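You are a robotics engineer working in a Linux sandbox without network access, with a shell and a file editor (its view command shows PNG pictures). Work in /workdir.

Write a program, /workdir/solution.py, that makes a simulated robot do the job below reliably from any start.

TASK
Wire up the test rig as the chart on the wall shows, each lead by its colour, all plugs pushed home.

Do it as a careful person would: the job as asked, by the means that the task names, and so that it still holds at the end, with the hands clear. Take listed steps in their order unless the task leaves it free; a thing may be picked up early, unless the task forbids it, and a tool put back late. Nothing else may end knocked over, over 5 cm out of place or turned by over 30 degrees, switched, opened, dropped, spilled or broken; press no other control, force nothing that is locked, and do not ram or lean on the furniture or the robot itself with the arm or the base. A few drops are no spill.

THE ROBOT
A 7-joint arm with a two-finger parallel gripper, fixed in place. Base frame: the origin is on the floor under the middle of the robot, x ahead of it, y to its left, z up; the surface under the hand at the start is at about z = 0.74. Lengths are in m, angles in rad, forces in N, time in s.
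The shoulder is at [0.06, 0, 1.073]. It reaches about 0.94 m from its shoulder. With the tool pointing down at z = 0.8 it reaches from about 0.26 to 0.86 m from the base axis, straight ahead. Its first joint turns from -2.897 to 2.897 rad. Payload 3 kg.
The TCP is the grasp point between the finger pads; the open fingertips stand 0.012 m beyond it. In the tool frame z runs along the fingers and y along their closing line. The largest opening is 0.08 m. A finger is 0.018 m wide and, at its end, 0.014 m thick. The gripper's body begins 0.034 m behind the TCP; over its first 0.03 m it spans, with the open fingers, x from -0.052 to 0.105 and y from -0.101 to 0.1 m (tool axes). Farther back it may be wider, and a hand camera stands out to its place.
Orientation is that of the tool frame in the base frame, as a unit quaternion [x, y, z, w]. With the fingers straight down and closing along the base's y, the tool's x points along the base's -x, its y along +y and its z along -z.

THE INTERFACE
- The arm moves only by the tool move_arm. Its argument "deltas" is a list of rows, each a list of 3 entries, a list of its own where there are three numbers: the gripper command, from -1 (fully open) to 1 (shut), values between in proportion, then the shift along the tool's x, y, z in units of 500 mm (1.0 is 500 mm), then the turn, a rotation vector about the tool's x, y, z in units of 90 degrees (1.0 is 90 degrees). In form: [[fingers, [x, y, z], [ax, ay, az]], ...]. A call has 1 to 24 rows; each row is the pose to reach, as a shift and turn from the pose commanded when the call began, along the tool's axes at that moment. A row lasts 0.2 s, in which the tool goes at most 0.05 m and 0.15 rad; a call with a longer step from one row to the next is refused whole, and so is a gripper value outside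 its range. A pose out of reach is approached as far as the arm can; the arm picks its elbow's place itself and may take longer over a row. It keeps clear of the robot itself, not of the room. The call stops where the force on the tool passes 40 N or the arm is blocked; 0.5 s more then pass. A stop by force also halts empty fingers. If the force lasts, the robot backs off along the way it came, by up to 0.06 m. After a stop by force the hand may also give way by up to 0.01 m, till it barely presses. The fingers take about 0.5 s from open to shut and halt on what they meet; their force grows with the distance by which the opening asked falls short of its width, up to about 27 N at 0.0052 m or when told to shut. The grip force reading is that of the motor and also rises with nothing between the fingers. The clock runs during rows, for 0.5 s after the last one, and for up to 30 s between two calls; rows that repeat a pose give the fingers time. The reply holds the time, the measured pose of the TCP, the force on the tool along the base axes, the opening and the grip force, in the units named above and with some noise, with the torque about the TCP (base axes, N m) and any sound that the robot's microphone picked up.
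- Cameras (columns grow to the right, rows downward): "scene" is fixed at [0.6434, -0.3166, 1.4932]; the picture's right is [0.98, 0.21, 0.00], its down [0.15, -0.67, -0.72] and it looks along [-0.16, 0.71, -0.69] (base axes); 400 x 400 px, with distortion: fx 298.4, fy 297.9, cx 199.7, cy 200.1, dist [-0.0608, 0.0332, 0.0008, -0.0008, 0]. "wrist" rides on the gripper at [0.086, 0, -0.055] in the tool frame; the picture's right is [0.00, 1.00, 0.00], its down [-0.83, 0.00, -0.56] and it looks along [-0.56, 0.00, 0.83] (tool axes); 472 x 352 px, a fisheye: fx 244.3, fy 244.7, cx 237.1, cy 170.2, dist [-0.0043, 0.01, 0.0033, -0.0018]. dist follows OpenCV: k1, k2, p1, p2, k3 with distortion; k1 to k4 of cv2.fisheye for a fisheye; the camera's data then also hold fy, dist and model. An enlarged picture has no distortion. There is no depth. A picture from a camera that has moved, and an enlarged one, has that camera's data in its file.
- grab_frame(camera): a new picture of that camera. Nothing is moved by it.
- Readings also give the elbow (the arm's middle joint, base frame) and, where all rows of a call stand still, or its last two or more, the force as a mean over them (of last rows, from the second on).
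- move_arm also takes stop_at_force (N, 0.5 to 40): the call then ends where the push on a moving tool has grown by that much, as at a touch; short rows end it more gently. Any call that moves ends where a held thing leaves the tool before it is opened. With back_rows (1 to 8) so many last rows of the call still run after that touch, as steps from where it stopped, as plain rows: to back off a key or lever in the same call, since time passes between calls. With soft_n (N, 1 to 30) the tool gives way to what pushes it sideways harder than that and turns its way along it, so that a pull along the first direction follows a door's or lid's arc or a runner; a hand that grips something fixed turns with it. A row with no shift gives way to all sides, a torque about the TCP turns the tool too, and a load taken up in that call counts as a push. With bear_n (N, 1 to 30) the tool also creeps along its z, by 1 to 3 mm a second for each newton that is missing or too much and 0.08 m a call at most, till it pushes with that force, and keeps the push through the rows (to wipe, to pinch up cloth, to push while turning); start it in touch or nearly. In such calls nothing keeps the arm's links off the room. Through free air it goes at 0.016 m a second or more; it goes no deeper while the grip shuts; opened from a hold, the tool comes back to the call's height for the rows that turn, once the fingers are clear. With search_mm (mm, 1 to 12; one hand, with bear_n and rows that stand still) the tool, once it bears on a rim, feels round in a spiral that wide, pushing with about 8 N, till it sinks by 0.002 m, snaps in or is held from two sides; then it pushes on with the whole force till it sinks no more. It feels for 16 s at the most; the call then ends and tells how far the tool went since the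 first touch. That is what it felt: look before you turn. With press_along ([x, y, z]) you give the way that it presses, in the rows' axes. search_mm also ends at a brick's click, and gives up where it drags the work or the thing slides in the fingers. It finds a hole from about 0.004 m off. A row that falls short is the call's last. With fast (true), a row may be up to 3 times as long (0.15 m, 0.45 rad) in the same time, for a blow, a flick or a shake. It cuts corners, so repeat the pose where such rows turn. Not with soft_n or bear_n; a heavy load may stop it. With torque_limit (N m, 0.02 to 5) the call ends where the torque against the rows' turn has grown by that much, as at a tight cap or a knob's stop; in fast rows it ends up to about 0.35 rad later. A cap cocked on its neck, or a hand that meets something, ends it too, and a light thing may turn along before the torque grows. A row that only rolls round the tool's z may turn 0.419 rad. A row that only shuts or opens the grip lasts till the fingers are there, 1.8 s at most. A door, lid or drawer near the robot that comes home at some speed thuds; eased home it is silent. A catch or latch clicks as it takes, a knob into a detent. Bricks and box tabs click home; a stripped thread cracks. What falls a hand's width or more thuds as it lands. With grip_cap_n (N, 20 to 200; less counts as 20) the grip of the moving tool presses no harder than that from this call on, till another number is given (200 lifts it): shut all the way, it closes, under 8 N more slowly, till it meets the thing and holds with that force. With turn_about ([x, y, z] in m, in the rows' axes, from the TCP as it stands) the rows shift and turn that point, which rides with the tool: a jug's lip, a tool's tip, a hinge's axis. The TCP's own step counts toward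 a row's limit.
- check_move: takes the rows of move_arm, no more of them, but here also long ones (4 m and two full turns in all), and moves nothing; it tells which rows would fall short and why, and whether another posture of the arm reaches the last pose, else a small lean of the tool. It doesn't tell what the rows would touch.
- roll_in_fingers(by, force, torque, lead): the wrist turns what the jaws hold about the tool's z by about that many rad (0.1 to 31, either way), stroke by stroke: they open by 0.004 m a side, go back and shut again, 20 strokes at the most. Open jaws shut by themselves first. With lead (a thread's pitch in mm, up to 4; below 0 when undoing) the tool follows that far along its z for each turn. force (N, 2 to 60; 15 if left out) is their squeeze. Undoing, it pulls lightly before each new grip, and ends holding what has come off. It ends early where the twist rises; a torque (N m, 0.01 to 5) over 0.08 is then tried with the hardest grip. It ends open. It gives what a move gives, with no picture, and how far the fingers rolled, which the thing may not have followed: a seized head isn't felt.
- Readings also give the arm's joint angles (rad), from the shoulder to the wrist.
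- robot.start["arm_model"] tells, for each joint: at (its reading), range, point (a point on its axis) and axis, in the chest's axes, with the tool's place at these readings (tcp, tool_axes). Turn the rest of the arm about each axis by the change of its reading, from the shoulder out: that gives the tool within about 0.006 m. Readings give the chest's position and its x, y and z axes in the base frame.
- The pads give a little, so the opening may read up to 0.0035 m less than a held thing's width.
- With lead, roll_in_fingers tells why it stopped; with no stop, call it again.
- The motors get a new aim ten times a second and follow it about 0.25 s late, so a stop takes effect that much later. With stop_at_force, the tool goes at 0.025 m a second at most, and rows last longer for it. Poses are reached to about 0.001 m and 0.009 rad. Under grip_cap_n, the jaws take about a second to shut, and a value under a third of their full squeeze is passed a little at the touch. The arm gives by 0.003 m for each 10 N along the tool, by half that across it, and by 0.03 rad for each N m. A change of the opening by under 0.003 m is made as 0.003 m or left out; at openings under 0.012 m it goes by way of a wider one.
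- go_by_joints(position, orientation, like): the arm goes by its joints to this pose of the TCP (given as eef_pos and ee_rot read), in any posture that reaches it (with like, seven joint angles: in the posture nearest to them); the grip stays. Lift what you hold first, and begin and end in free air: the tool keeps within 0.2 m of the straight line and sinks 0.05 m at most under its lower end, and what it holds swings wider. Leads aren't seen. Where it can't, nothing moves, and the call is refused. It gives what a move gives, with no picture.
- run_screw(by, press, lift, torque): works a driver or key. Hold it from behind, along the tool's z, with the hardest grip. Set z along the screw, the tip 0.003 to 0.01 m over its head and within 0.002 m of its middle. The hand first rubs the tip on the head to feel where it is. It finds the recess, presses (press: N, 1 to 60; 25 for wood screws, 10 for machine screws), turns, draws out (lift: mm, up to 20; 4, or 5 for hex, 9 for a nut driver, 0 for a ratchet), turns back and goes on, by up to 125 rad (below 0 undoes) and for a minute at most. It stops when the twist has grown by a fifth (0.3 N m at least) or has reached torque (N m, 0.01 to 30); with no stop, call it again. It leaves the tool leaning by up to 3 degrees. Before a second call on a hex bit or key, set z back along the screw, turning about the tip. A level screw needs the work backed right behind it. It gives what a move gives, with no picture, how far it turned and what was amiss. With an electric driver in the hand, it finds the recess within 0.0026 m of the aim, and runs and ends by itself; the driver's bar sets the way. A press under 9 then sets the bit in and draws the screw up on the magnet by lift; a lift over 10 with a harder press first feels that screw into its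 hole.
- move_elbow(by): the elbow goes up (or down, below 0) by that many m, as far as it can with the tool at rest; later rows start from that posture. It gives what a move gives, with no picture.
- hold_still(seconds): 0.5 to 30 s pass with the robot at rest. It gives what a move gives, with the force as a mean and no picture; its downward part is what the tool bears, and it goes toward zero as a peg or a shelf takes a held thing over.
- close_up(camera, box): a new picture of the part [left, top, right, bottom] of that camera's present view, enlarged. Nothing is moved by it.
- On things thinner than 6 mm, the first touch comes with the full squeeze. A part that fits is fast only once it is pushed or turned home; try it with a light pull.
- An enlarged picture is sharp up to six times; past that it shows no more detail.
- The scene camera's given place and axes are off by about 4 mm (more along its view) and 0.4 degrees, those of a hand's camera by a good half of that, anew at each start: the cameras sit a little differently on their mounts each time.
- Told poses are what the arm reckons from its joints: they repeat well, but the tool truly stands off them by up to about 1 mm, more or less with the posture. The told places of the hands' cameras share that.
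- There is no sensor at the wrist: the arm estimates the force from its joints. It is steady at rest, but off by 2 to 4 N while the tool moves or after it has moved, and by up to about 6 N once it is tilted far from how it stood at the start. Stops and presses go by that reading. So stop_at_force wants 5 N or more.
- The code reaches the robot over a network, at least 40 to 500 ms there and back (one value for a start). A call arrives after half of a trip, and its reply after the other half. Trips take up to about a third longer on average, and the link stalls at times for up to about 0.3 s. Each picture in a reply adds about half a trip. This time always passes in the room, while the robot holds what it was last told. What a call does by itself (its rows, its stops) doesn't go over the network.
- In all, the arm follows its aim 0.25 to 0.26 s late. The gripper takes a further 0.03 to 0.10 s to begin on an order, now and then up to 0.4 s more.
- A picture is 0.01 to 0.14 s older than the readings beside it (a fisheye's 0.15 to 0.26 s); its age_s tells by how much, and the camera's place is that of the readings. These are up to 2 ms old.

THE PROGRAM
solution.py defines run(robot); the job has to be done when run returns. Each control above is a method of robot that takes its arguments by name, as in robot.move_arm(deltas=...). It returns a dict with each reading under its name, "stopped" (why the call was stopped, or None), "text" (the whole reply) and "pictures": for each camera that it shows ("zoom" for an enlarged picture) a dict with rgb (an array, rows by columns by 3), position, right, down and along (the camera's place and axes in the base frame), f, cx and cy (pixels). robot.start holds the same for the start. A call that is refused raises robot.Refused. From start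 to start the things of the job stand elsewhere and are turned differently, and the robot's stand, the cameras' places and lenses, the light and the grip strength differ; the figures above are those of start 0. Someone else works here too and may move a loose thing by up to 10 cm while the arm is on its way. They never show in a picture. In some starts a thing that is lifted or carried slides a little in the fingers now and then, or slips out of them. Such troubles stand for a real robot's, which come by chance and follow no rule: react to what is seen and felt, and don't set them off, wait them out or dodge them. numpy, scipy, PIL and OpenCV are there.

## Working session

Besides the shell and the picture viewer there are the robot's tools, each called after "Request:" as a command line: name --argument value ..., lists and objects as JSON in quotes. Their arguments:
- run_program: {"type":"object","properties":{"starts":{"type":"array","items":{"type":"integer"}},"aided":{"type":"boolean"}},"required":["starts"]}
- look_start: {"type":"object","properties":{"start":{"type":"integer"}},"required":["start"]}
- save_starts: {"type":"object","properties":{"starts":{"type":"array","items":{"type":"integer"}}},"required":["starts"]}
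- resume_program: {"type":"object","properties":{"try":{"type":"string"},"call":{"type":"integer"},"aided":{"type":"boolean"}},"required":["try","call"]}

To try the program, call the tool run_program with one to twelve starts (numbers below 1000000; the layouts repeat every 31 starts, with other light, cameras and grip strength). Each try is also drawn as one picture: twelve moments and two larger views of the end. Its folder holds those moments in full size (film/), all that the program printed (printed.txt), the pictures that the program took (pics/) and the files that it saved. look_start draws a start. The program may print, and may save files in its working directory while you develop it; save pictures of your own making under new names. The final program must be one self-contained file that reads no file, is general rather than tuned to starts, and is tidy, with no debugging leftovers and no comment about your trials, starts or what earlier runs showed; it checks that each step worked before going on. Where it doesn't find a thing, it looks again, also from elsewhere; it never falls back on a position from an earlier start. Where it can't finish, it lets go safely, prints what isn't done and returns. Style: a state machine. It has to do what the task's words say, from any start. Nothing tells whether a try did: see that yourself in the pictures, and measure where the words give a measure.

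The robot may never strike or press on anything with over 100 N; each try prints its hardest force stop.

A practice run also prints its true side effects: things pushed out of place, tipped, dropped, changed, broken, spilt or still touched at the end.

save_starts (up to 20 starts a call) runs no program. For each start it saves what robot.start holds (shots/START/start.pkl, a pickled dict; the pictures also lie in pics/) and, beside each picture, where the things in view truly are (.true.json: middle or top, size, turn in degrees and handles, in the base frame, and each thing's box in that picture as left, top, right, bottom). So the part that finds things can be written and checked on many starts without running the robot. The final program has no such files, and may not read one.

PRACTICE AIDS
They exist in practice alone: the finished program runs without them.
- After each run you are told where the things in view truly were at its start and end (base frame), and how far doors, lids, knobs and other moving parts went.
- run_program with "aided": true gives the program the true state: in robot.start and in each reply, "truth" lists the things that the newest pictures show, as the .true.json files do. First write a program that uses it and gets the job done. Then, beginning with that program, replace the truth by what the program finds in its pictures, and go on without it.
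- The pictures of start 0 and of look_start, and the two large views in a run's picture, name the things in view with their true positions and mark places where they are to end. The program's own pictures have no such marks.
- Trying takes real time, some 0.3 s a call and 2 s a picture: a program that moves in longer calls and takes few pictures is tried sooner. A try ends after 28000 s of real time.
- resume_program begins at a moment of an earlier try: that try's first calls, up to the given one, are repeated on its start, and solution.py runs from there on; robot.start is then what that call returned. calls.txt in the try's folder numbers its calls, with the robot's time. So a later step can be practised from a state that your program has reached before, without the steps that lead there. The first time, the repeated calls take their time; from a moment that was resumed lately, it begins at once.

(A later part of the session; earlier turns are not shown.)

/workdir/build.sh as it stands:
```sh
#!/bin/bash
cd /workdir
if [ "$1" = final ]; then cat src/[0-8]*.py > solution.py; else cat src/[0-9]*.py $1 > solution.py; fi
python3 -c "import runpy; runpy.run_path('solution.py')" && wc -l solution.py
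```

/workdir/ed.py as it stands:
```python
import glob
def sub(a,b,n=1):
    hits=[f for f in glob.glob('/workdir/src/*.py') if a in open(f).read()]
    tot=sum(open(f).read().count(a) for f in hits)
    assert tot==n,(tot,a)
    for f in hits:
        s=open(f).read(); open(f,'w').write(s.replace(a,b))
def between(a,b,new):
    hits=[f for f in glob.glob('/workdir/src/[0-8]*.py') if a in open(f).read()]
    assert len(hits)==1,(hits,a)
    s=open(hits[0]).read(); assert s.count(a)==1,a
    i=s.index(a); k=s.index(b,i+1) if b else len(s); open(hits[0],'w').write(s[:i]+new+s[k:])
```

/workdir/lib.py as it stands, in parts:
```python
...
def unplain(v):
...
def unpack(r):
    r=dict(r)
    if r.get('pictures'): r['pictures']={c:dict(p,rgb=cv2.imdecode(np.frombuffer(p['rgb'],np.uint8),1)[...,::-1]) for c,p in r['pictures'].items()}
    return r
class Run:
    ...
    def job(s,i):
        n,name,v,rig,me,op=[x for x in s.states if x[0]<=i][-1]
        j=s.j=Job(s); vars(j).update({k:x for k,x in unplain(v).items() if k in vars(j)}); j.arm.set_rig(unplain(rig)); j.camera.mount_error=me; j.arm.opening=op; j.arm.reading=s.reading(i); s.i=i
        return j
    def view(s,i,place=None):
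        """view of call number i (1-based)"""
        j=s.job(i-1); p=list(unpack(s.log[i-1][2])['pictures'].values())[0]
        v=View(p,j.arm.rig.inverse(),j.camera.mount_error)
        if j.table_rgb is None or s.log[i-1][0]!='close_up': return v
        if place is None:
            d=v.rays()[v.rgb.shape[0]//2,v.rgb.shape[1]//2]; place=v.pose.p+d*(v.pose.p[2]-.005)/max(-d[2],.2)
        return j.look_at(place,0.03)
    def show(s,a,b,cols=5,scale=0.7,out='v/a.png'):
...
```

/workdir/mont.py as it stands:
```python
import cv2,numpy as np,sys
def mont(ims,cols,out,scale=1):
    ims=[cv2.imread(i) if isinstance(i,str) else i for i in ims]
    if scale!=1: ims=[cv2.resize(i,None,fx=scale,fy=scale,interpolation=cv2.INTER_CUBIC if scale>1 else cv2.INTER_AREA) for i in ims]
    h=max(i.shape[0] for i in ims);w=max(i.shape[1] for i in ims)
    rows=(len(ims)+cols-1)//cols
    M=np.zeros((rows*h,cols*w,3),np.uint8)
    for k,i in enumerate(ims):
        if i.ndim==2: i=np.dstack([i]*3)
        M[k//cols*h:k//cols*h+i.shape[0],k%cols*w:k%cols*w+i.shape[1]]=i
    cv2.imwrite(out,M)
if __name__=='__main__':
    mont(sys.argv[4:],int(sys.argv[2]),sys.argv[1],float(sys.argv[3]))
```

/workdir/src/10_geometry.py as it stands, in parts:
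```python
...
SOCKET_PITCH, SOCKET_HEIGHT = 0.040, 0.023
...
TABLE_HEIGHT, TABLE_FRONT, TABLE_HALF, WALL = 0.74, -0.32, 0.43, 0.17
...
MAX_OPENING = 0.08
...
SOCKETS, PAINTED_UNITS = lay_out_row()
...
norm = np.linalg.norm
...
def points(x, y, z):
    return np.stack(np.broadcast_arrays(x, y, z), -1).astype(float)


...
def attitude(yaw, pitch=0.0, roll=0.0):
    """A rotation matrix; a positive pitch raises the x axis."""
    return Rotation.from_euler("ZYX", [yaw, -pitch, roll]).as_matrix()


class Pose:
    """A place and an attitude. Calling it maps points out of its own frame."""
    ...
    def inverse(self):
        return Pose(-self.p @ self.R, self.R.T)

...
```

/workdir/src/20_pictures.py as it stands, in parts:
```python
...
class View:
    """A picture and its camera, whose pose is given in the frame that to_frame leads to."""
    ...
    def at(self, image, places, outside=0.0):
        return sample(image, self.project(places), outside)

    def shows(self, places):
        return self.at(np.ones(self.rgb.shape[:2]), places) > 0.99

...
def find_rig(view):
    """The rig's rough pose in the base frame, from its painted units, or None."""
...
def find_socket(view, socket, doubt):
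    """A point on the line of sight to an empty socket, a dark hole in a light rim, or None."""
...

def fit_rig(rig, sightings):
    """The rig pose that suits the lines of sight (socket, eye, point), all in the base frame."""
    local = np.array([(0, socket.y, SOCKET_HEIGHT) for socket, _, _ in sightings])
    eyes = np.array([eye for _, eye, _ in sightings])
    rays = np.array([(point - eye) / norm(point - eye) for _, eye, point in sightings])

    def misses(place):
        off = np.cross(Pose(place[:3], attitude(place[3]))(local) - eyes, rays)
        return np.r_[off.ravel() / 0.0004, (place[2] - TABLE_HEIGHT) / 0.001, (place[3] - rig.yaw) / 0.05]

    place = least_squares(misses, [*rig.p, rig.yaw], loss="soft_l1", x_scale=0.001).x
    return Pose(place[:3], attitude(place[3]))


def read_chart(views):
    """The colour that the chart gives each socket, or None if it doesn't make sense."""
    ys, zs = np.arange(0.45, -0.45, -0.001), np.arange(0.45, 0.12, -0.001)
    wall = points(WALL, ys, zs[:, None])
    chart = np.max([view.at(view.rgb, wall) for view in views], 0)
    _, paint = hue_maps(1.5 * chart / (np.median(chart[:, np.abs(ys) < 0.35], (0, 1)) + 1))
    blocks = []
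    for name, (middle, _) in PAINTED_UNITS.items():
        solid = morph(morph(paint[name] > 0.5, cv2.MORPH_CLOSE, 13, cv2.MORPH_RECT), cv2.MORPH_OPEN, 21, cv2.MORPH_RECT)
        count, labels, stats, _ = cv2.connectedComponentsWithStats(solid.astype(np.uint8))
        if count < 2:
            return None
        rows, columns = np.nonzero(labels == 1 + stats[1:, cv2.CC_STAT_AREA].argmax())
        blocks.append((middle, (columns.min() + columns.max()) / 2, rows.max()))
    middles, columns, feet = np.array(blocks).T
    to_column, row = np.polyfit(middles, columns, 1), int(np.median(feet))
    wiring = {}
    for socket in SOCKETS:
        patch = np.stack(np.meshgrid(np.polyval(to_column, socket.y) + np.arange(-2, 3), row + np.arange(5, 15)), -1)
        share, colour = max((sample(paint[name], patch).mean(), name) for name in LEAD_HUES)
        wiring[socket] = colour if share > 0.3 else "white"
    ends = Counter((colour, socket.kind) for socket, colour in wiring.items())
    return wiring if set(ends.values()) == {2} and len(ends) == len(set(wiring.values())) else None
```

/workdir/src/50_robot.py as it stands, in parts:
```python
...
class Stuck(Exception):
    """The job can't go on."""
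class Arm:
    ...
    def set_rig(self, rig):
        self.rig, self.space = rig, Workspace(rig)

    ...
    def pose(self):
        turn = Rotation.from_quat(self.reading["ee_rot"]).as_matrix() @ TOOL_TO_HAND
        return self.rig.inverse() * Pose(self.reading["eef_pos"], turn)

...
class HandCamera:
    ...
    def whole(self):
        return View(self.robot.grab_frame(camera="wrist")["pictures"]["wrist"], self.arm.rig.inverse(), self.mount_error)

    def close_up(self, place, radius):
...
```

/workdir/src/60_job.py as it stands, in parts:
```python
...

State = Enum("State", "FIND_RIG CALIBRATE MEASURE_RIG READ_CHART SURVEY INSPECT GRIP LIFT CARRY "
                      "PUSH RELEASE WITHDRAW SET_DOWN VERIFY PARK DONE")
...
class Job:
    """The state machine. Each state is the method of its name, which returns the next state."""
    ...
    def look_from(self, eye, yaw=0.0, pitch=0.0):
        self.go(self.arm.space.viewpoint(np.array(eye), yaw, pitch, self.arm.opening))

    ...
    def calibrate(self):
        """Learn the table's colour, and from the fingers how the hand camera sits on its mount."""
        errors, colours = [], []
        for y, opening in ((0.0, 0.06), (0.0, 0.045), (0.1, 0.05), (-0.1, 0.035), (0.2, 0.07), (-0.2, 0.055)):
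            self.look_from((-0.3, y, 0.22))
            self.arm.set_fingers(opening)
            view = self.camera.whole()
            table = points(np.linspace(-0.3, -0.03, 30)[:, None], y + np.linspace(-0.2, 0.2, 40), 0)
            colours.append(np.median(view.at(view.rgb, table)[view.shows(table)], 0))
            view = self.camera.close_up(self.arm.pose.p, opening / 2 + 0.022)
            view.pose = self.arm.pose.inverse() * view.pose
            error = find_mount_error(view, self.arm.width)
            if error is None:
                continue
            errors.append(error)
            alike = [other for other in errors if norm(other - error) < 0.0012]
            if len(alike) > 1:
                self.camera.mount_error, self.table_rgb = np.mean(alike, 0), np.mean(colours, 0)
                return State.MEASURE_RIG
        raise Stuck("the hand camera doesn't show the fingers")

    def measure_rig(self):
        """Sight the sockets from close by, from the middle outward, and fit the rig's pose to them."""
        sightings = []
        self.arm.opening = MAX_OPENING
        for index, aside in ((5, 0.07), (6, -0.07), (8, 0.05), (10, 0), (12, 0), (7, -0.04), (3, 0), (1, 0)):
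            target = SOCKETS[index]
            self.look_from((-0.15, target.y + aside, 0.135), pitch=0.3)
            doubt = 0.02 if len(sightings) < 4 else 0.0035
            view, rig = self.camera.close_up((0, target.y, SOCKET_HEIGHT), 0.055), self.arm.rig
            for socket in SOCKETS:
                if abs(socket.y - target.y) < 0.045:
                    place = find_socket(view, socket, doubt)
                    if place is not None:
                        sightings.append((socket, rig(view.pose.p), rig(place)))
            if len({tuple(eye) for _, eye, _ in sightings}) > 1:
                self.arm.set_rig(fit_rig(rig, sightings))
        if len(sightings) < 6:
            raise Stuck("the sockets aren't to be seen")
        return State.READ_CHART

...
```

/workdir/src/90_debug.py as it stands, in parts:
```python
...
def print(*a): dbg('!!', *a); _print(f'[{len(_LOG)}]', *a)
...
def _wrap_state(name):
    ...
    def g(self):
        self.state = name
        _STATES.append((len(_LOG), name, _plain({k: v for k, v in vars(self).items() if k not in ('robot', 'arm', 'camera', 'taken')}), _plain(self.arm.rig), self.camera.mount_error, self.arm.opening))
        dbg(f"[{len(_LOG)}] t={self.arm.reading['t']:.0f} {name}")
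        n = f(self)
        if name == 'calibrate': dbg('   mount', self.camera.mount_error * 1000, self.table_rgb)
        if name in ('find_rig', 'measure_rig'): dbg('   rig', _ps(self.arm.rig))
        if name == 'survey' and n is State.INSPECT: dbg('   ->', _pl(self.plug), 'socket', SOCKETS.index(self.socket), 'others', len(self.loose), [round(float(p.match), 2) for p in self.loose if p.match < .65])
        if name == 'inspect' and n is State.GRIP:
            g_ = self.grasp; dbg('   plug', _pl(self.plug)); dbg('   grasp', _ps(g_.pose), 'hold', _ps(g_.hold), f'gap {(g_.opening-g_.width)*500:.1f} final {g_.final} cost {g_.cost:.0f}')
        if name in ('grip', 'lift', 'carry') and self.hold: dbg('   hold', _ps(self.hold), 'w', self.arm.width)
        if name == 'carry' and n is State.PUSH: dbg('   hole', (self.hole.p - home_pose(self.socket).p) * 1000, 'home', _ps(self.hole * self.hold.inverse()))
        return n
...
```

Request:
run_program --starts '[1,2,3,14]'

```text
start 1: the program ran to its end; ended at 1226 s after 921 calls; force stops 2, the hardest at 64 N; side effects: none; picture: runs/011_start1/film.png
truly, at the start (base frame, m): green lead middle [0.061, 0.534, 0.742]; green plug middle [0.129, 0.617, 0.745], turned -53.0 degrees; green plug middle [0.16, 0.575, 0.745], turned -53.0 degrees; purple lead middle [0.211, 0.611, 0.742]; purple plug middle [0.243, 0.717, 0.745], turned -40.0 degrees; purple plug middle [0.283, 0.684, 0.745], turned -40.0 degrees; orange lead middle [0.306, 0.468, 0.742]; orange plug middle [0.341, 0.567, 0.745], turned -29.0 degrees; orange plug middle [0.387, 0.541, 0.745], turned -29.0 degrees; red lead middle [0.368, 0.378, 0.742]; red plug middle [0.365, 0.485, 0.745], turned -12.0 degrees; red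 plug middle [0.416, 0.474, 0.745], turned -12.0 degrees; yellow lead middle [0.425, 0.409, 0.742]; yellow plug middle [0.466, 0.506, 0.745], turned -76.0 degrees; yellow plug middle [0.479, 0.456, 0.745], turned -76.0 degrees; blue lead middle [0.521, 0.233, 0.742]
truly, at the end (base frame, m): green lead middle [0.282, 0.585, 0.752]; green plug middle [0.303, 0.705, 0.763], turned -44.0 degrees; green plug middle [0.401, 0.607, 0.763], turned -45.0 degrees; purple lead middle [0.194, 0.672, 0.751]; purple plug middle [0.229, 0.779, 0.763], turned -45.0 degrees; purple plug middle [0.274, 0.733, 0.762], turned -44.0 degrees; orange lead middle [0.428, 0.445, 0.755]; orange plug middle [0.457, 0.55, 0.763], turned -45.0 degrees; orange plug middle [0.554, 0.453, 0.763], turned -45.0 degrees; red lead middle [0.346, 0.534, 0.751]; red plug middle [0.351, 0.655, 0.763], turned -45.0 degrees; red plug middle [0.429, 0.578, 0.763], turned -45.0 degrees; yellow lead middle [0.441, 0.411, 0.749]; yellow plug middle [0.472, 0.307, 0.746], turned 14.0 degrees; yellow plug middle [0.505, 0.501, 0.763], turned -45.0 degrees; blue lead middle [0.615, 0.254, 0.755]
[205] yellow plug: the fingers met something on the way down
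[218] yellow plug: the fingers met something on the way down
[285] purple plug: the fingers met something on the way down
[357] yellow plug: the fingers met something on the way down
[370] yellow plug: the fingers met something on the way down
[383] yellow plug: the fingers met something on the way down
[396] yellow plug: the fingers met something on the way down
[409] yellow plug: the fingers met something on the way down
[422] yellow plug: the fingers met something on the way down
[487] yellow plug: the fingers met something on the way down
[500] yellow plug: the fingers met something on the way down
[520] red plug: it didn't get to the socket in good order
[536] red plug: the fingers met something on the way down
[549] red plug: the fingers met something on the way down
[562] red plug: the fingers met something on the way down
[575] red plug: the fingers met something on the way down
[588] red plug: the fingers met something on the way down
[606] red plug: the fingers didn't get it alone
[622] red plug: it sits badly in the fingers
[644] red plug: it sits badly in the fingers
[687] orange plug: it has come out
[689] yellow plug: it has come out
[691] orange plug: it has come out
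[720] orange plug: it didn't get to the socket in good order
[739] orange plug: it sits badly in the fingers
[770] yellow plug: it didn't go in
[796] yellow plug: it didn't go in
[921] Not done: yellow plug into socket 10 from the left.
t=1226 real=1879 cpu=89 calls=921

start 2: the program ran to its end; ended at 1451 s after 1069 calls; force stops 4, the hardest at 50 N; side effects: none; picture: runs/011_start2/film.png
truly, at the start (base frame, m): green lead middle [0.213, 0.586, 0.742]; green plug middle [0.294, 0.657, 0.745], turned -63.0 degrees; green plug middle [0.318, 0.611, 0.745], turned -63.0 degrees; purple lead middle [0.328, 0.523, 0.742]; purple plug middle [0.395, 0.607, 0.745], turned -53.0 degrees; purple plug middle [0.426, 0.565, 0.745], turned -53.0 degrees; orange lead middle [0.414, 0.468, 0.742]; orange plug middle [0.505, 0.523, 0.745], turned -73.0 degrees; orange plug middle [0.521, 0.474, 0.745], turned -73.0 degrees; red lead middle [0.51, 0.347, 0.742]; red plug middle [0.556, 0.443, 0.745], turned -40.0 degrees; red plug middle [0.596, 0.41, 0.745], turned -40.0 degrees; yellow lead middle [0.437, 0.254, 0.743]; yellow plug middle [0.501, 0.341, 0.746], turned -51.0 degrees; yellow plug middle [0.532, 0.299, 0.745], turned -50.0 degrees; blue lead middle [0.569, 0.258, 0.742]
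truly, at the end (base frame, m): green lead middle [0.46, 0.527, 0.753]; green plug middle [0.444, 0.633, 0.763], turned -41.0 degrees; green plug middle [0.543, 0.536, 0.763], turned -45.0 degrees; purple lead middle [0.336, 0.598, 0.754]; purple plug middle [0.415, 0.663, 0.763], turned -46.0 degrees; purple plug middle [0.361, 0.695, 0.747], turned -8.0 degrees; orange lead middle [0.583, 0.381, 0.761]; orange plug middle [0.599, 0.479, 0.763], turned 135.0 degrees; orange plug middle [0.695, 0.382, 0.763], turned -45.0 degrees; red lead middle [0.479, 0.465, 0.753]; red plug middle [0.493, 0.585, 0.763], turned -45.0 degrees; red plug middle [0.57, 0.507, 0.763], turned -45.0 degrees; yellow lead middle [0.612, 0.324, 0.751]; yellow plug middle [0.647, 0.43, 0.764], turned -43.0 degrees; yellow plug middle [0.723, 0.354, 0.763], turned -45.0 degrees; blue lead middle [0.789, 0.176, 0.758]
[273] red plug: the fingers met something on the way down
[286] red plug: the fingers met something on the way down
[336] green plug: the fingers met something on the way down
[355] purple plug: the fingers met something on the way down
[374] purple plug: the fingers met something on the way down
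[398] purple plug: the fingers didn't get it alone
[412] green plug: it has moved
[431] red plug: the fingers met something on the way down
[450] red plug: the fingers met something on the way down
[464] green plug: it has moved
[478] green plug: it has moved
[497] red plug: the fingers met something on the way down
[521] red plug: it has to be laid down and taken anew
[569] green plug: it has moved
[583] green plug: it has moved
[597] green plug: it has moved
[611] green plug: it has moved
[630] purple plug: the fingers met something on the way down
[649] purple plug: the fingers met something on the way down
[668] purple plug: the fingers met something on the way down
[695] red plug: it didn't get to the socket in good order
[781] purple plug: the fingers met something on the way down
[800] purple plug: the fingers met something on the way down
[813] purple plug: the fingers met something on the way down
[826] purple plug: the fingers met something on the way down
[828] purple plug: it has come out
[838] orange plug: it has come out
[865] purple plug: the fingers met something on the way down
[882] orange plug: it sits badly in the fingers
[899] purple plug: the fingers met something on the way down
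[912] purple plug: the fingers met something on the way down
[951] purple plug: the fingers met something on the way down
[967] purple plug: the fingers didn't get it alone
[1003] red plug: it has come out
[1069] Not done: purple plug into socket 1 from the left.
t=1451 real=1762 cpu=111 calls=1069

start 3: the program ran to its end; ended at 35 s after 24 calls; force stops 2, the hardest at 236 N; side effects: none; picture: runs/011_start3/film.png
truly, at the start (base frame, m): green lead middle [0.294, 0.45, 0.743]; green plug middle [0.384, 0.527, 0.745], turned -61.0 degrees; green plug middle [0.393, 0.46, 0.745], turned -60.0 degrees; purple lead middle [0.234, 0.427, 0.744]; purple plug middle [0.308, 0.505, 0.745], turned -57.0 degrees; purple plug middle [0.337, 0.461, 0.746], turned -59.0 degrees; orange lead middle [0.33, 0.306, 0.742]; orange plug middle [0.357, 0.409, 0.745], turned -29.0 degrees; orange plug middle [0.403, 0.384, 0.745], turned -29.0 degrees; red lead middle [0.422, 0.317, 0.742]; red plug middle [0.456, 0.416, 0.745], turned -31.0 degrees; red plug middle [0.501, 0.39, 0.745], turned -33.0 degrees; yellow lead middle [0.378, 0.173, 0.742]; yellow plug middle [0.437, 0.261, 0.745], turned -47.0 degrees; yellow plug middle [0.471, 0.224, 0.745], turned -47.0 degrees; blue lead middle [0.563, 0.091, 0.745]
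truly, at the end (base frame, m): green lead middle [0.294, 0.45, 0.743]; green plug middle [0.384, 0.527, 0.745], turned -61.0 degrees; green plug middle [0.393, 0.46, 0.745], turned -60.0 degrees; purple lead middle [0.234, 0.427, 0.744]; purple plug middle [0.308, 0.505, 0.745], turned -57.0 degrees; purple plug middle [0.337, 0.461, 0.746], turned -59.0 degrees; orange lead middle [0.33, 0.306, 0.742]; orange plug middle [0.357, 0.409, 0.745], turned -29.0 degrees; orange plug middle [0.403, 0.384, 0.745], turned -29.0 degrees; red lead middle [0.422, 0.317, 0.742]; red plug middle [0.456, 0.416, 0.745], turned -31.0 degrees; red plug middle [0.501, 0.39, 0.745], turned -33.0 degrees; yellow lead middle [0.378, 0.173, 0.742]; yellow plug middle [0.437, 0.261, 0.745], turned -47.0 degrees; yellow plug middle [0.471, 0.224, 0.745], turned -47.0 degrees; blue lead middle [0.563, 0.091, 0.745]
[23] Stopped in MEASURE_RIG: the arm is blocked
[24] Not done: no lead is plugged in.
t=35 real=35 cpu=5 calls=24

start 14: the program ran to its end; ended at 375 s after 293 calls; force stops 5, the hardest at 60 N; side effects: rig orange lead is still touched; picture: runs/011_start14/film.png
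truly, at the start (base frame, m): green lead middle [0.625, 0.086, 0.742]; green plug middle [0.715, 0.142, 0.745], turned -69.0 degrees; green plug middle [0.733, 0.093, 0.745], turned -69.0 degrees; purple lead middle [0.553, 0.007, 0.743]; purple plug middle [0.646, 0.059, 0.745], turned -75.0 degrees; purple plug middle [0.661, 0.007, 0.746], turned -77.0 degrees; orange lead middle [0.642, -0.035, 0.744]; orange plug middle [0.748, -0.036, 0.745], turned -104.0 degrees; orange plug middle [0.737, -0.086, 0.745], turned -105.0 degrees; red lead middle [0.577, -0.089, 0.742]; red plug middle [0.683, -0.088, 0.745], turned -103.0 degrees; red plug middle [0.671, -0.139, 0.745], turned -103.0 degrees; yellow lead middle [0.57, -0.233, 0.742]; yellow plug middle [0.676, -0.239, 0.745], turned -108.0 degrees; yellow plug middle [0.66, -0.289, 0.745], turned -108.0 degrees; blue lead middle [0.488, -0.303, 0.742]
truly, at the end (base frame, m): green lead middle [0.656, 0.076, 0.746]; green plug middle [0.763, 0.085, 0.763], turned -90.0 degrees; green plug middle [0.75, 0.093, 0.745], turned -60.0 degrees; purple lead middle [0.726, -0.026, 0.763]; purple plug middle [0.67, -0.177, 0.747], turned 102.0 degrees; purple plug middle [0.761, 0.125, 0.763], turned -89.0 degrees; orange lead middle [0.685, -0.201, 0.874]; orange plug middle [0.69, -0.145, 0.869], turned -65.0 degrees; orange plug middle [0.759, -0.269, 0.765], turned -97.0 degrees; red lead middle [0.596, -0.146, 0.743]; red plug middle [0.672, -0.079, 0.745], turned -60.0 degrees; red plug middle [0.687, -0.092, 0.745], turned -50.0 degrees; yellow lead middle [0.661, -0.258, 0.755]; yellow plug middle [0.762, -0.203, 0.763], turned -90.0 degrees; yellow plug middle [0.762, -0.311, 0.763], turned -90.0 degrees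; blue lead middle [0.495, -0.292, 0.742]
[171] purple plug: it has to be laid down and taken anew
[223] green plug: the fingers met something on the way down
[236] green plug: it isn't where it was seen
[261] red plug: it has to be laid down and taken anew
[288] red plug: it didn't get to the socket in good order
[293] Stopped in SURVEY: the arm is blocked
[293] Not done: purple plug into socket 1 from the left; red plug into socket 4 from the left; green plug into socket 5 from the left; red plug into socket 6 from the left; white plug into socket 11 from the left; blue plug into socket 12 from the left; white plug into socket 13 from the left; blue plug into socket 14 from the left.
t=375 real=714 cpu=30 calls=293
```

```bash
cd /workdir && cat runs/011_start3/debug.txt | cut -c1-220; python3 - <<'EOF'
from lib import *
r=Run('011_start3'); j=r.job(9)
for i,(n,kw,x) in enumerate(r.log):
    if n=='move_arm':
        j.arm.reading=x; p=j.arm.pose; print(i+1,p.p,np.degrees([p.yaw,p.pitch]),x['joint angles'],x['stopped'])
r.show(10,24,6,0.6)
print(r.start['arm_model'])
EOF
```

```text
[0] t=0 find_rig
   rig [531.4 408.8 740. ] [44.  0.  0.]
[1] t=0 calibrate
   mount [ 0.8 -1.  -3.2] [85.9 85.  86.3]
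[9] t=8 measure_rig
     mv 22 [-52.1 157.7 107.5] [-0.2 17.2 -0.5] F [-2.4 -3.7 -2.2] w 0.0799 stopped in row 7: the force on the tool passed its limit at 236 N (the []
     mv 23 [-52.8 157.6 132.7] [ 0.7 17.1 -1.3] F [-2.4 -1.9 -1. ] w 0.0799 stopped in row 3: the force on the tool passed its limit at 49 N (the  []
!! Stopped in MEASURE_RIG: the arm is blocked
!! Not done: no lead is plugged in.
2 [-0.2139 -0.0001  0.1648] [ 0.0079 -0.1695] [0.803, -0.098, -0.122, 2.686, -0.017, 0.555, -0.072] None
3 [-0.2137 -0.0001  0.1649] [ 0.0077 -0.0633] [0.803, -0.098, -0.12, 2.686, -0.017, 0.555, -0.07] None
6 [-0.2137 -0.0001  0.1649] [-0.1414 -0.0634] [0.803, -0.098, -0.12, 2.686, -0.017, 0.555, -0.07] None
7 [-0.2146  0.0005  0.165 ] [-0.1414 -0.0634] [0.803, -0.101, -0.12, 2.69, -0.019, 0.555, -0.068] None
10 [-0.0514  0.1406  0.108 ] [ 0.459  17.3028] [1.068, 0.4, -0.117, 2.302, -0.106, 0.147, 0.295] None
12 [-0.0522 -0.0393  0.108 ] [-0.0701 17.2977] [0.525, 0.389, 0.108, 2.327, -0.003, 0.129, -0.145] None
14 [-0.0964  0.0459  0.1069] [-61.137   16.9822] [1.573, 0.403, -0.709, 2.388, -0.058, 0.335, 1.271] None
16 [-0.2104 -0.0166  0.1063] [-61.0125  17.4496] [1.876, 0.215, -1.18, 2.756, -0.394, 0.154, 1.405] None
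18 [-0.3242 -0.0775  0.1075] [-61.6088  17.118 ] [2.417, 0.588, -1.442, 2.939, 1.447, 0.297, -0.098] None
20 [-0.116   0.0364  0.1063] [-61.3741  17.0892] [2.18, 0.916, -1.216, 2.365, 1.1, 0.618, 0.473] None
22 [0.0903 0.1487 0.1064] [-61.5379  17.1869] [1.775, 1.218, -1.103, 1.485, 0.885, 0.97, 0.895] stopped in row 7: the force on the tool passed its limit at 236 N (the readings are from after the stop); the commanded pose is now the measured one
23 [0.0899 0.1493 0.1316] [-60.7065  17.0557] [1.78, 1.18, -1.122, 1.482, 0.846, 1.011, 0.89] stopped in row 3: the force on the tool passed its limit at 49 N (the readings are from after the stop); the commanded pose is now the measured one
24 [0.0897 0.1494 0.1476] [-60.5177  17.1209] [1.784, 1.159, -1.138, 1.477, 0.82, 1.04, 0.895] None
{'at': [0.88349, -0.03351, 0.0082, 2.22529, 0.00017, 0.95033, 0.89117], 'range': [[-2.86234, 2.86234], [-1.72788, 1.72788], [-2.86234, 2.86234], [0.10472, 3.03687], [-2.86234, 2.86234], [-0.57596, 3.12414], [-3.64774, 2.07694]], 'point': [[0.06, 0.0, 0.0], [0.06, 0.0, 0.0], [0.0533, -0.0082, 0.3158], [0.1051, 0.056, 0.3186], [0.3314, 0.3363, 0.1622], [0.3314, 0.3363, 0.1622], [0.3867, 0.4047, 0.0552]], 'axis': [[0.0, 0.0, 1.0], [-0.773, 0.6344, 0.0], [-0.0212, -0.0259, 0.9994], [-0.7781, 0.6281, -0.0003], [0.5109, 0.6327, -0.5819], [-0.778, 0.6282, -0.0001], [-0.0003, -0.0005, -1.0]], 'slides': [False, False, False, False, False, False, False], 'tcp': [0.3866, 0.4047, -0.0448], 'tool_axes': [[-1.0, -0.0003, 0.0003], [-0.0003, 1.0, -0.0005], [-0.0003, -0.0005, -1.0]]}
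```

View /workdir/v/a.png

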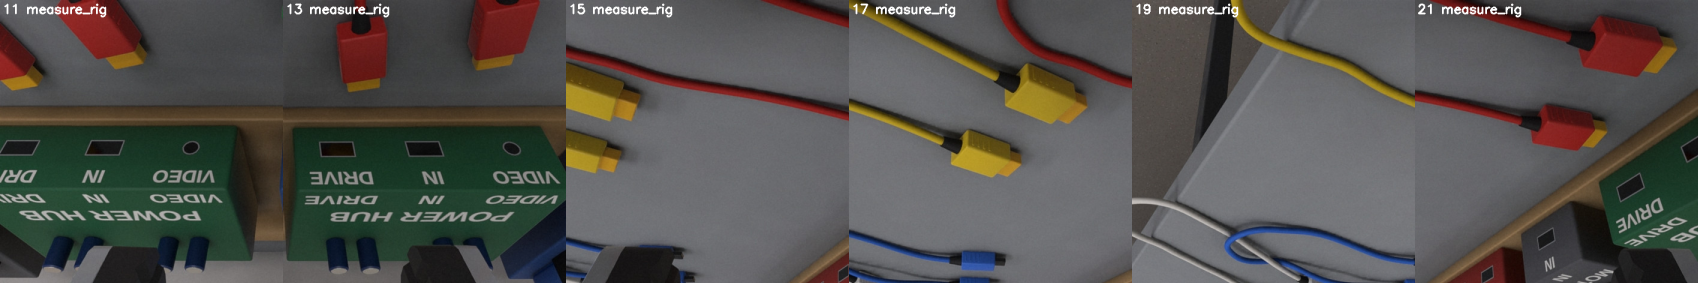

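```bash
cd /workdir && cat > dl.sh <<'EOF'
#!/bin/bash
# dl.sh run from to
awk -v a=$2 -v b=$3 '/^\[[0-9]+\]/{n=substr($1,2)+0} n>=a&&n<=b' /workdir/runs/$1/debug.txt | sed 's/  */ /g; s/the force on the tool //' | cut -c1-170
EOF
chmod +x dl.sh; ./dl.sh 011_start1 190 218; ./dl.sh 011_start1 275 285; grep -h "passed its limit" runs/011_start{1,2,14}/debug.txt | sed 's/  */ /g' | cut -c1-170;  python3 - <<'EOF'
from lib import *
r=Run('011_start1'); r.show([194,195,196,198,200,202,204,278,280,282,284],0,6,0.7)
EOF
```

```text
[192] t=248 survey
 -> yellow [-42.6 -78.9 8.9] [-12.7 8.8 10. ] m=0.83 socket 9 others 7 [0.62]
[196] t=250 inspect
 plug yellow [-41.4 -79.6 5.4] [-13.4 1.3 6.3] m=0.86
 grasp [-33.6 -81.4 14. ] [-13.4 0. 0. ] hold [-8. 0. -8.6] [0. 1.3 0. ] gap 1.5 final False cost 194
[202] t=260 grip
 fit 204 yellow [-41.5 -79.6 5.4] [-13. 1.1 6.2] m=0.83 d [-0.1 -0.1 -0. ] [ 0.3 -0.3 -0. ]
 mv 205 [-33.1 -82.7 32.7] [-13.7 0.5 -0. ] F [-0.2 -0.9 1.6] w 0.0211 stopped in row 6: changed by as much as was aske []
!! yellow plug: the fingers met something on the way down
 hold [ 1.4 0.2 -12.7] [-0.1 -0.6 0. ] w 0.0211
[205] t=266 survey
 -> yellow [-42.4 -79.4 8.8] [-12.8 8. 9.9] m=0.84 socket 9 others 7 []
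[209] t=268 inspect
 plug yellow [-40.8 -80. 5. ] [-13. 1.2 0.2] m=0.85
 grasp [-37.5 -80.8 18.7] [-13. 12. 0.] hold [ -6.2 0. -12.7] [ 0. -10.8 0. ] gap 1.5 final False cost 203
[215] t=277 grip
 fit 217 yellow [-40.4 -80.6 5. ] [-12.7 0.9 0.2] m=0.81 d [ 0.5 -0.5 -0. ] [ 0.3 -0.3 0. ]
 mv 218 [-37. -81.1 31. ] [-13.2 12.1 0.1] F [-1.8 -0.4 3.5] w 0.021 stopped in row 8: changed by as much as was aske []
!! yellow plug: the fingers met something on the way down
 hold [ 1.4 0.2 -12.7] [-0.1 -0.6 0. ] w 0.021
[218] t=284 survey
 -> blue [ -83.3 -228.1 6.7] [29.7 -1. 2.2] m=0.62 socket 13 others 7 []
[276] t=360 inspect
 plug purple [-41.5 305.2 4.6] [-18.5 0.2 -2. ] m=0.87
 grasp [-51. 308.4 14. ] [-18.5 0. 0. ] hold [10. 0. -9.4] [0. 0.2 0. ] gap 1.5 final True cost 52
[282] t=371 grip
 fit 284 purple [-41.3 305. 4.6] [-18.5 0.1 -2. ] m=0.91 d [ 0.3 -0.1 -0. ] [ 0. -0.1 0. ]
 mv 285 [-49.3 308.7 21.7] [-18.5 0.6 0.2] F [-0.2 0.4 1.6] w 0.0138 stopped in row 9: changed by as much as was aske []
!! purple plug: the fingers met something on the way down
 hold [ 1.8 0.1 -8.8] [-0. -1.3 0. ] w 0.0138
[285] t=377 survey
 -> purple [-28.3 312.8 5.7] [-9.7 2.6 0.1] m=0.58 socket 0 others 5 []
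 mv 520 [-61.4 -9.7 53.4] [ 3.8 0.6 -0.8] F [ 0.9 1.5 -2.1] w 0.0168 stopped in row 6: the force on the tool passed its limit at 64 N (the ['heard: pop']
 mv 623 [-92.7 71.4 51.7] [-6.4 7.3 -0.1] F [ 0.8 0.5 -0.3] w 0.0178 stopped in row 6: the force on the tool passed its limit at 53 N (the []
 mv 522 [-74.1 50. 60.3] [-2.6 7.5 -1.8] F [ 0.6 -1.3 0.1] w 0.0172 stopped in row 7: the force on the tool passed its limit at 45 N (the ['heard: pop']
 mv 883 [-115.6 54. 52.2] [45.8 1.9 -0.6] F [ 5. 2.2 -1.9] w 0.0202 stopped in row 15: the force on the tool passed its limit at 45 N (the []
 mv 886 [-110.5 54.7 100.6] [38.6 -1.6 0.8] F [ 0.8 -0.1 2.3] w 0.0711 stopped in row 4: the force on the tool passed its limit at 50 N (the ['heard: pop, thud']
 mv 968 [-46.8 298.8 32. ] [ 3.5 -1.3 3.1] F [ 0.6 7.6 -6.6] w 0.079 stopped in row 3: the force on the tool passed its limit at 48 N (the []
 mv 224 [-46.7 245.3 49.1] [-0.8 -0.6 -0.9] F [-1.5 0.4 2.2] w 0.0795 stopped in row 3: the force on the tool passed its limit at 40 N (the []
 mv 262 [-116.7 19.3 54.9] [-122.4 -0.7 1.2] F [ 6.2 0.7 -0.7] w 0.017 stopped in row 6: the force on the tool passed its limit at 60 N (the []
 mv 289 [-103.4 76.5 50. ] [ 0.6 -0.6 0.2] F [ 5.6 -3.7 -2.7] w 0.0174 stopped in row 7: the force on the tool passed its limit at 54 N (the []
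 mv 292 [-98.2 52.8 153. ] [ 0.6 -7.6 1.1] F [ 4.9 5.8 -10.1] w 0.0795 stopped in row 6: the force on the tool passed its limit at 50 N (the ['heard: pop']
 mv 293 [-99.1 39. 192.3] [ 1.4 -10.2 1.9] F [-0.7 -1. 1.8] w 0.0795 stopped in row 3: the force on the tool passed its limit at 48 N (the []
```

View /workdir/v/a.png

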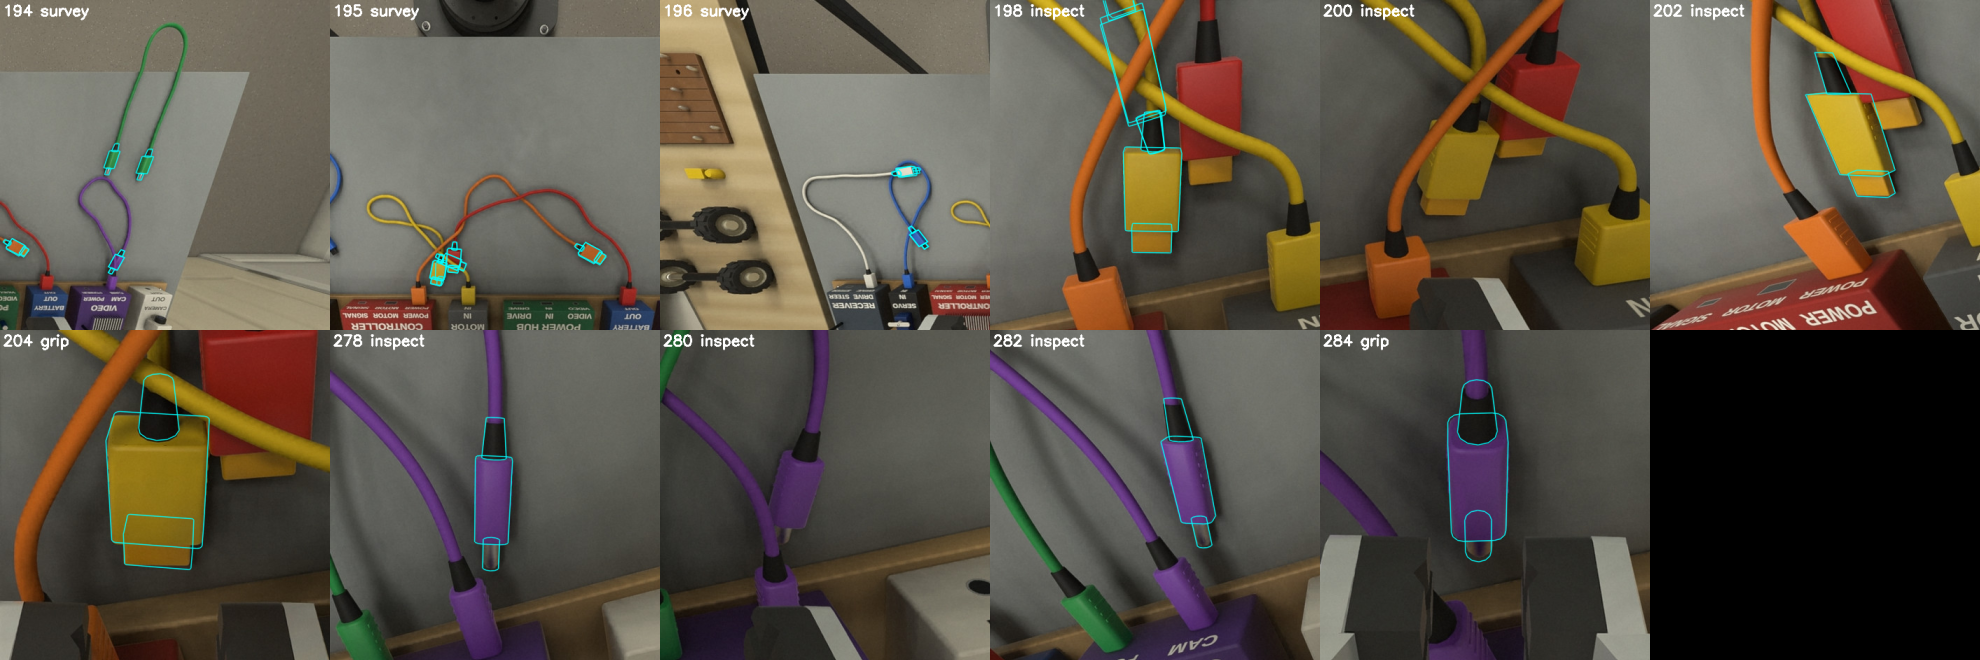

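```bash
cd /workdir && cat >> lib.py <<'EOF'
    def tops(s,a=0,b=9999,cols=3,out='v/a.png',res=0.0014,every=1):
        ims=[]; xs=np.arange(0.02,-0.36,-res); ys=np.arange(0.45,-0.45,-res); P=points(xs[:,None],ys,0.008)
        for k,x in enumerate(s.states[:-1]):
            if x[1]=='survey' and a<=x[0]<=b:
                j=s.job(x[0]); im=np.zeros(P.shape); W=np.zeros(P.shape[:2])+1e-9
                for i in range(x[0],s.states[k+1][0]):
                    if s.log[i][0]=='close_up':
                        v=View(unpack(s.log[i][2])['pictures']['zoom'],j.arm.rig.inverse(),j.camera.mount_error); w=v.shows(P)&(W<.5); im+=v.at(v.rgb,P)*w[...,None]; W+=w
                if W.max()<.5: continue
                im=np.ascontiguousarray(np.clip(im/W[...,None]*120/j.table_rgb,0,255).astype(np.uint8)[...,::-1]); n=unplain(s.states[k+1][2])
                px=lambda p:(int((0.45-p[1])/res),int((0.02-p[0])/res))
                if n.get('plug'): cv2.arrowedLine(im,px(n['plug'].pose.p),px((-.005,n['socket'].y)),(255,255,0),1,cv2.LINE_AA,0,0.04)
                cv2.putText(im,str(x[0]),(4,im.shape[0]-8),0,.7,(255,255,255),2); ims.append(im)
        mont(ims[::every],cols,out)
EOF
python3 -c "
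from lib import *
Run('011_start1').tops(0,345)"
```

```text
(no output)
```

View /workdir/v/a.png

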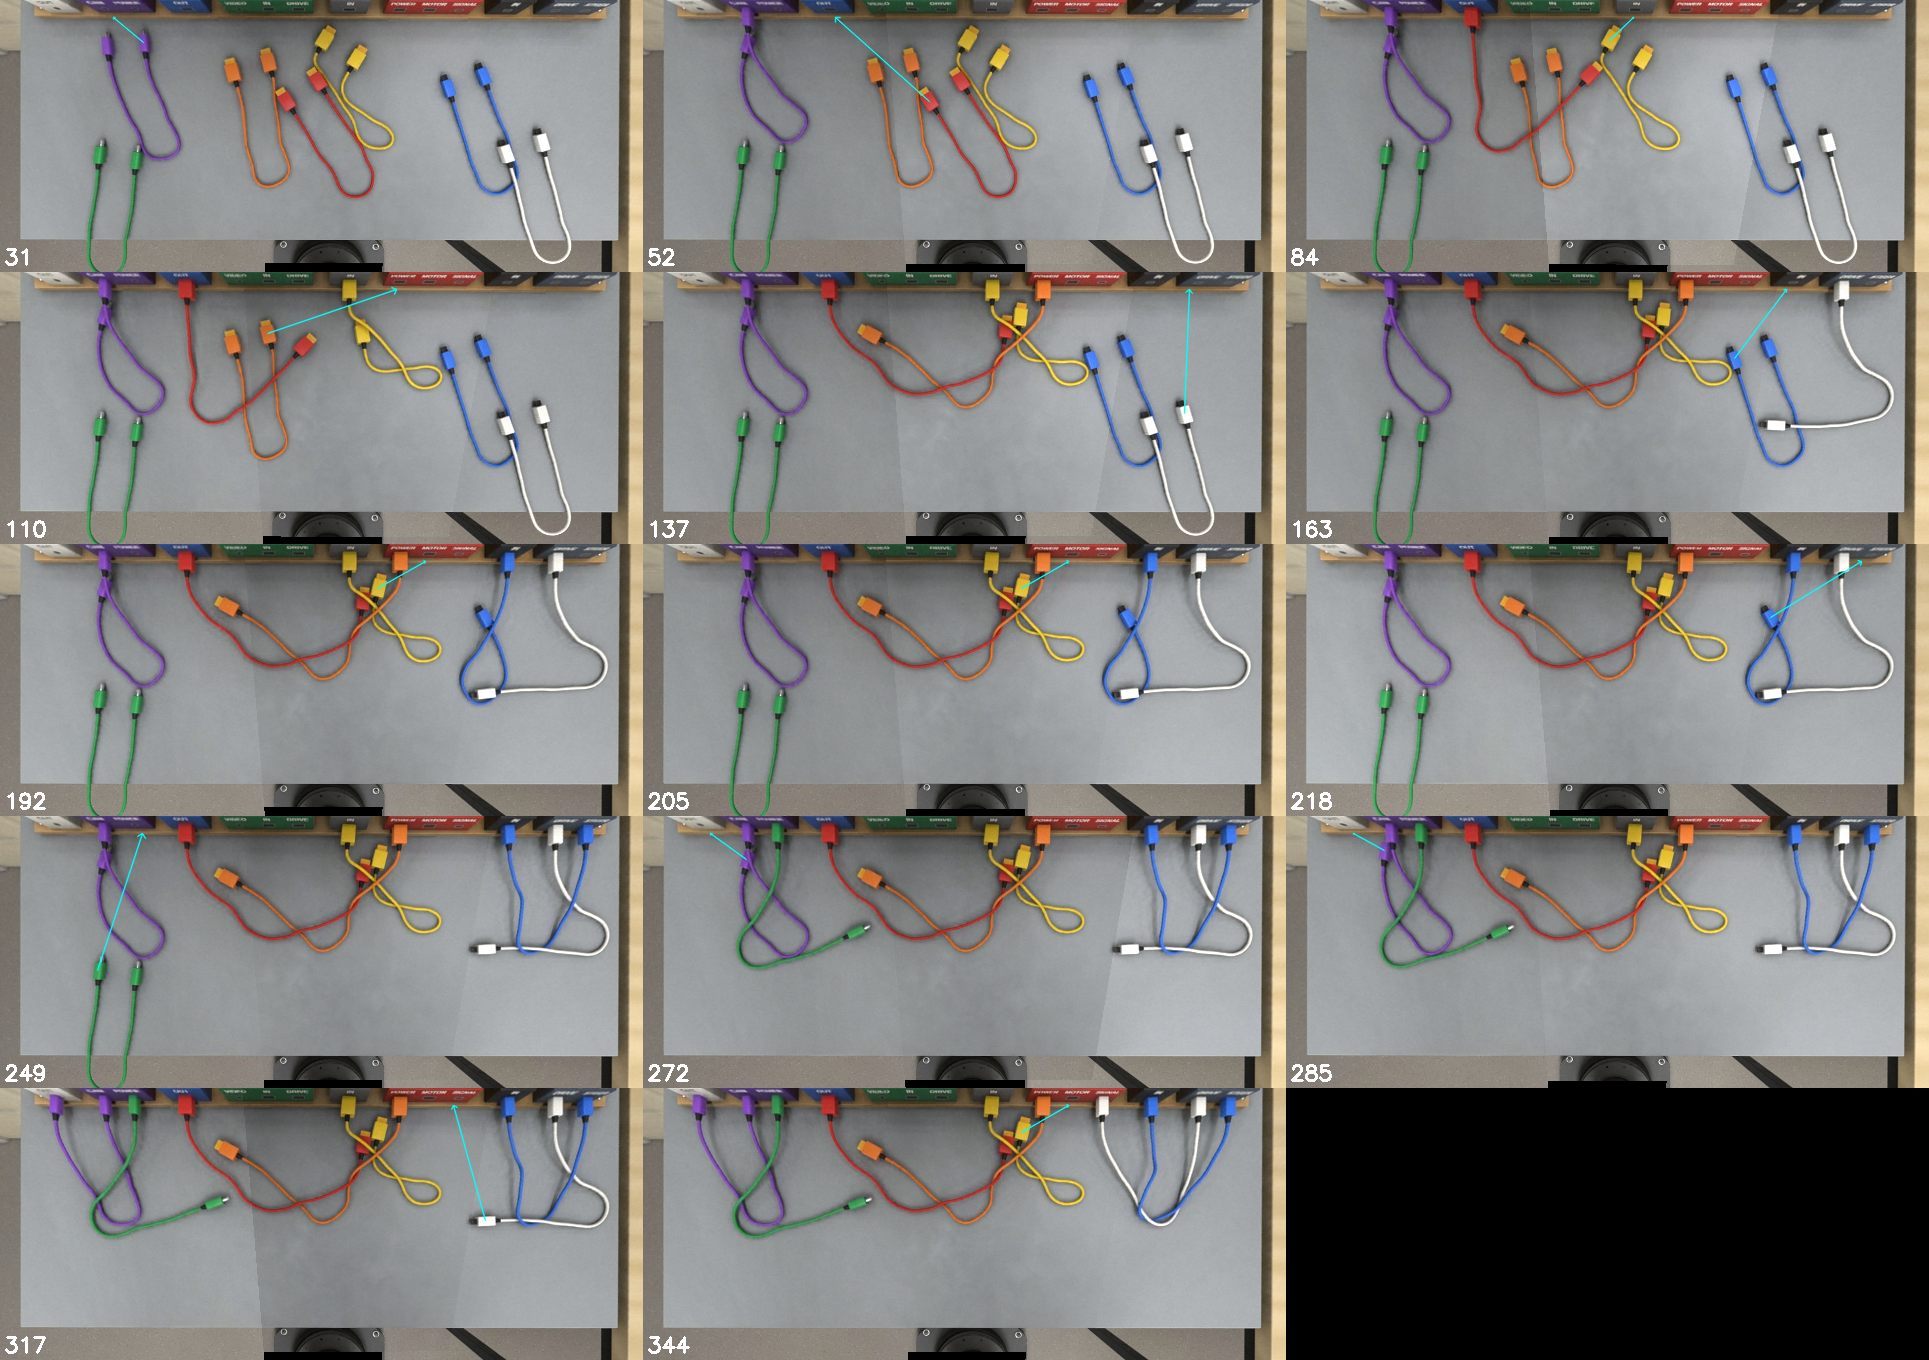

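```bash
cd /workdir && python3 - <<'EOF'
from ed import *
between("def fit_rig(","def read_chart(",'''def fit_rig(rig, sightings):
    """The rig pose close to the given one that suits the lines of sight, and the sockets that agree with it.

    A line of sight is (socket, eye, point), in the base frame.
    """
    local = np.array([(0, socket.y, SOCKET_HEIGHT) for socket, _, _ in sightings])
    eyes = np.array([eye for _, eye, _ in sightings])
    rays = np.array([(point - eye) / norm(point - eye) for _, eye, point in sightings])

    def misses(place):
        return np.cross(Pose(place[:3], attitude(place[3]))(local) - eyes, rays)

    place = start = np.array([*rig.p, rig.yaw])
    leeway = np.array([0.03, 0.03, 0.004, 0.05])
    for scatter in (0.005, 0.0007):
        place = least_squares(lambda q: np.r_[misses(q).ravel(), 0.4 * (q[2] - TABLE_HEIGHT)] / scatter, place,
                              bounds=(start - leeway, start + leeway), loss="cauchy", x_scale=0.001).x
    agreeing = {socket for (socket, _, _), miss in zip(sightings, misses(place)) if norm(miss) < 0.002}
    return Pose(place[:3], attitude(place[3])), agreeing


''')
between("    def measure_rig(","    def read_chart(",'''    def face_rig(self):
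        """Find the rig again from straight in front, where no unit hides another."""
        for y in (0, 0.08, -0.08):
            self.look_from((-0.26, y + 0.03 * self.searches, 0.3), pitch=0.15)
            view = self.camera.whole()
            view.pose = self.arm.rig * view.pose
            rig = find_rig(view)
            if rig:
                self.arm.set_rig(rig)
                return State.MEASURE_RIG
        raise Stuck("the rig isn't to be seen from in front")

    def measure_rig(self):
        """Sight the sockets from close by and fit the rig's pose to them."""
        rig, views = self.arm.rig, []
        self.arm.opening = MAX_OPENING
        for index, aside in ((1, 0), (3, 0), (5, 0.06), (6, -0.06), (7, -0.04), (9, 0.03), (11, 0), (12, 0)):
            y = SOCKETS[index].y
            self.look_from((-0.16, y + aside, 0.14), pitch=0.3)
            view = self.camera.close_up((0, y, SOCKET_HEIGHT), 0.06)
            views.append((y, view, rig * view.pose))
        for doubt in (0.015, 0.0035):
            sightings = []
            for y, view, in_base in views:
                view.pose = rig.inverse() * in_base
                places = {socket: find_socket(view, socket, doubt) for socket in SOCKETS if abs(socket.y - y) < 0.045}
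                sightings += [(socket, in_base.p, rig(place)) for socket, place in places.items() if place is not None]
            rig, agreeing = fit_rig(rig, sightings) if sightings else (rig, ())
        if len(agreeing) >= 7:
            self.arm.set_rig(rig)
            self.searches = 0
            return State.READ_CHART
        self.searches += 1
        if self.searches > 2:
            raise Stuck("the sockets aren't to be seen")
        return State.FACE_RIG

''')
sub("""np.mean(colours, 0)
                return State.MEASURE_RIG""","""np.mean(colours, 0)
                return State.FACE_RIG""")
sub("FIND_RIG CALIBRATE MEASURE_RIG","FIND_RIG CALIBRATE FACE_RIG MEASURE_RIG")
sub("('find_rig', 'measure_rig')","('find_rig', 'face_rig', 'measure_rig')")
EOF
cat > exp/sv.py <<'EOF'
def prepare(job):
    def insp(s):
        s.look_from((-0.2,0,0.45),pitch=1.3); s.robot.grab_frame(camera='wrist')
        return State.DONE
    Job.inspect=insp; Job.report=lambda s:None
EOF
./build.sh exp/sv.py;  python3 -c "
from lib import *
Run('011_start14').tops(0,345)"
```

```text
1371 solution.py
```

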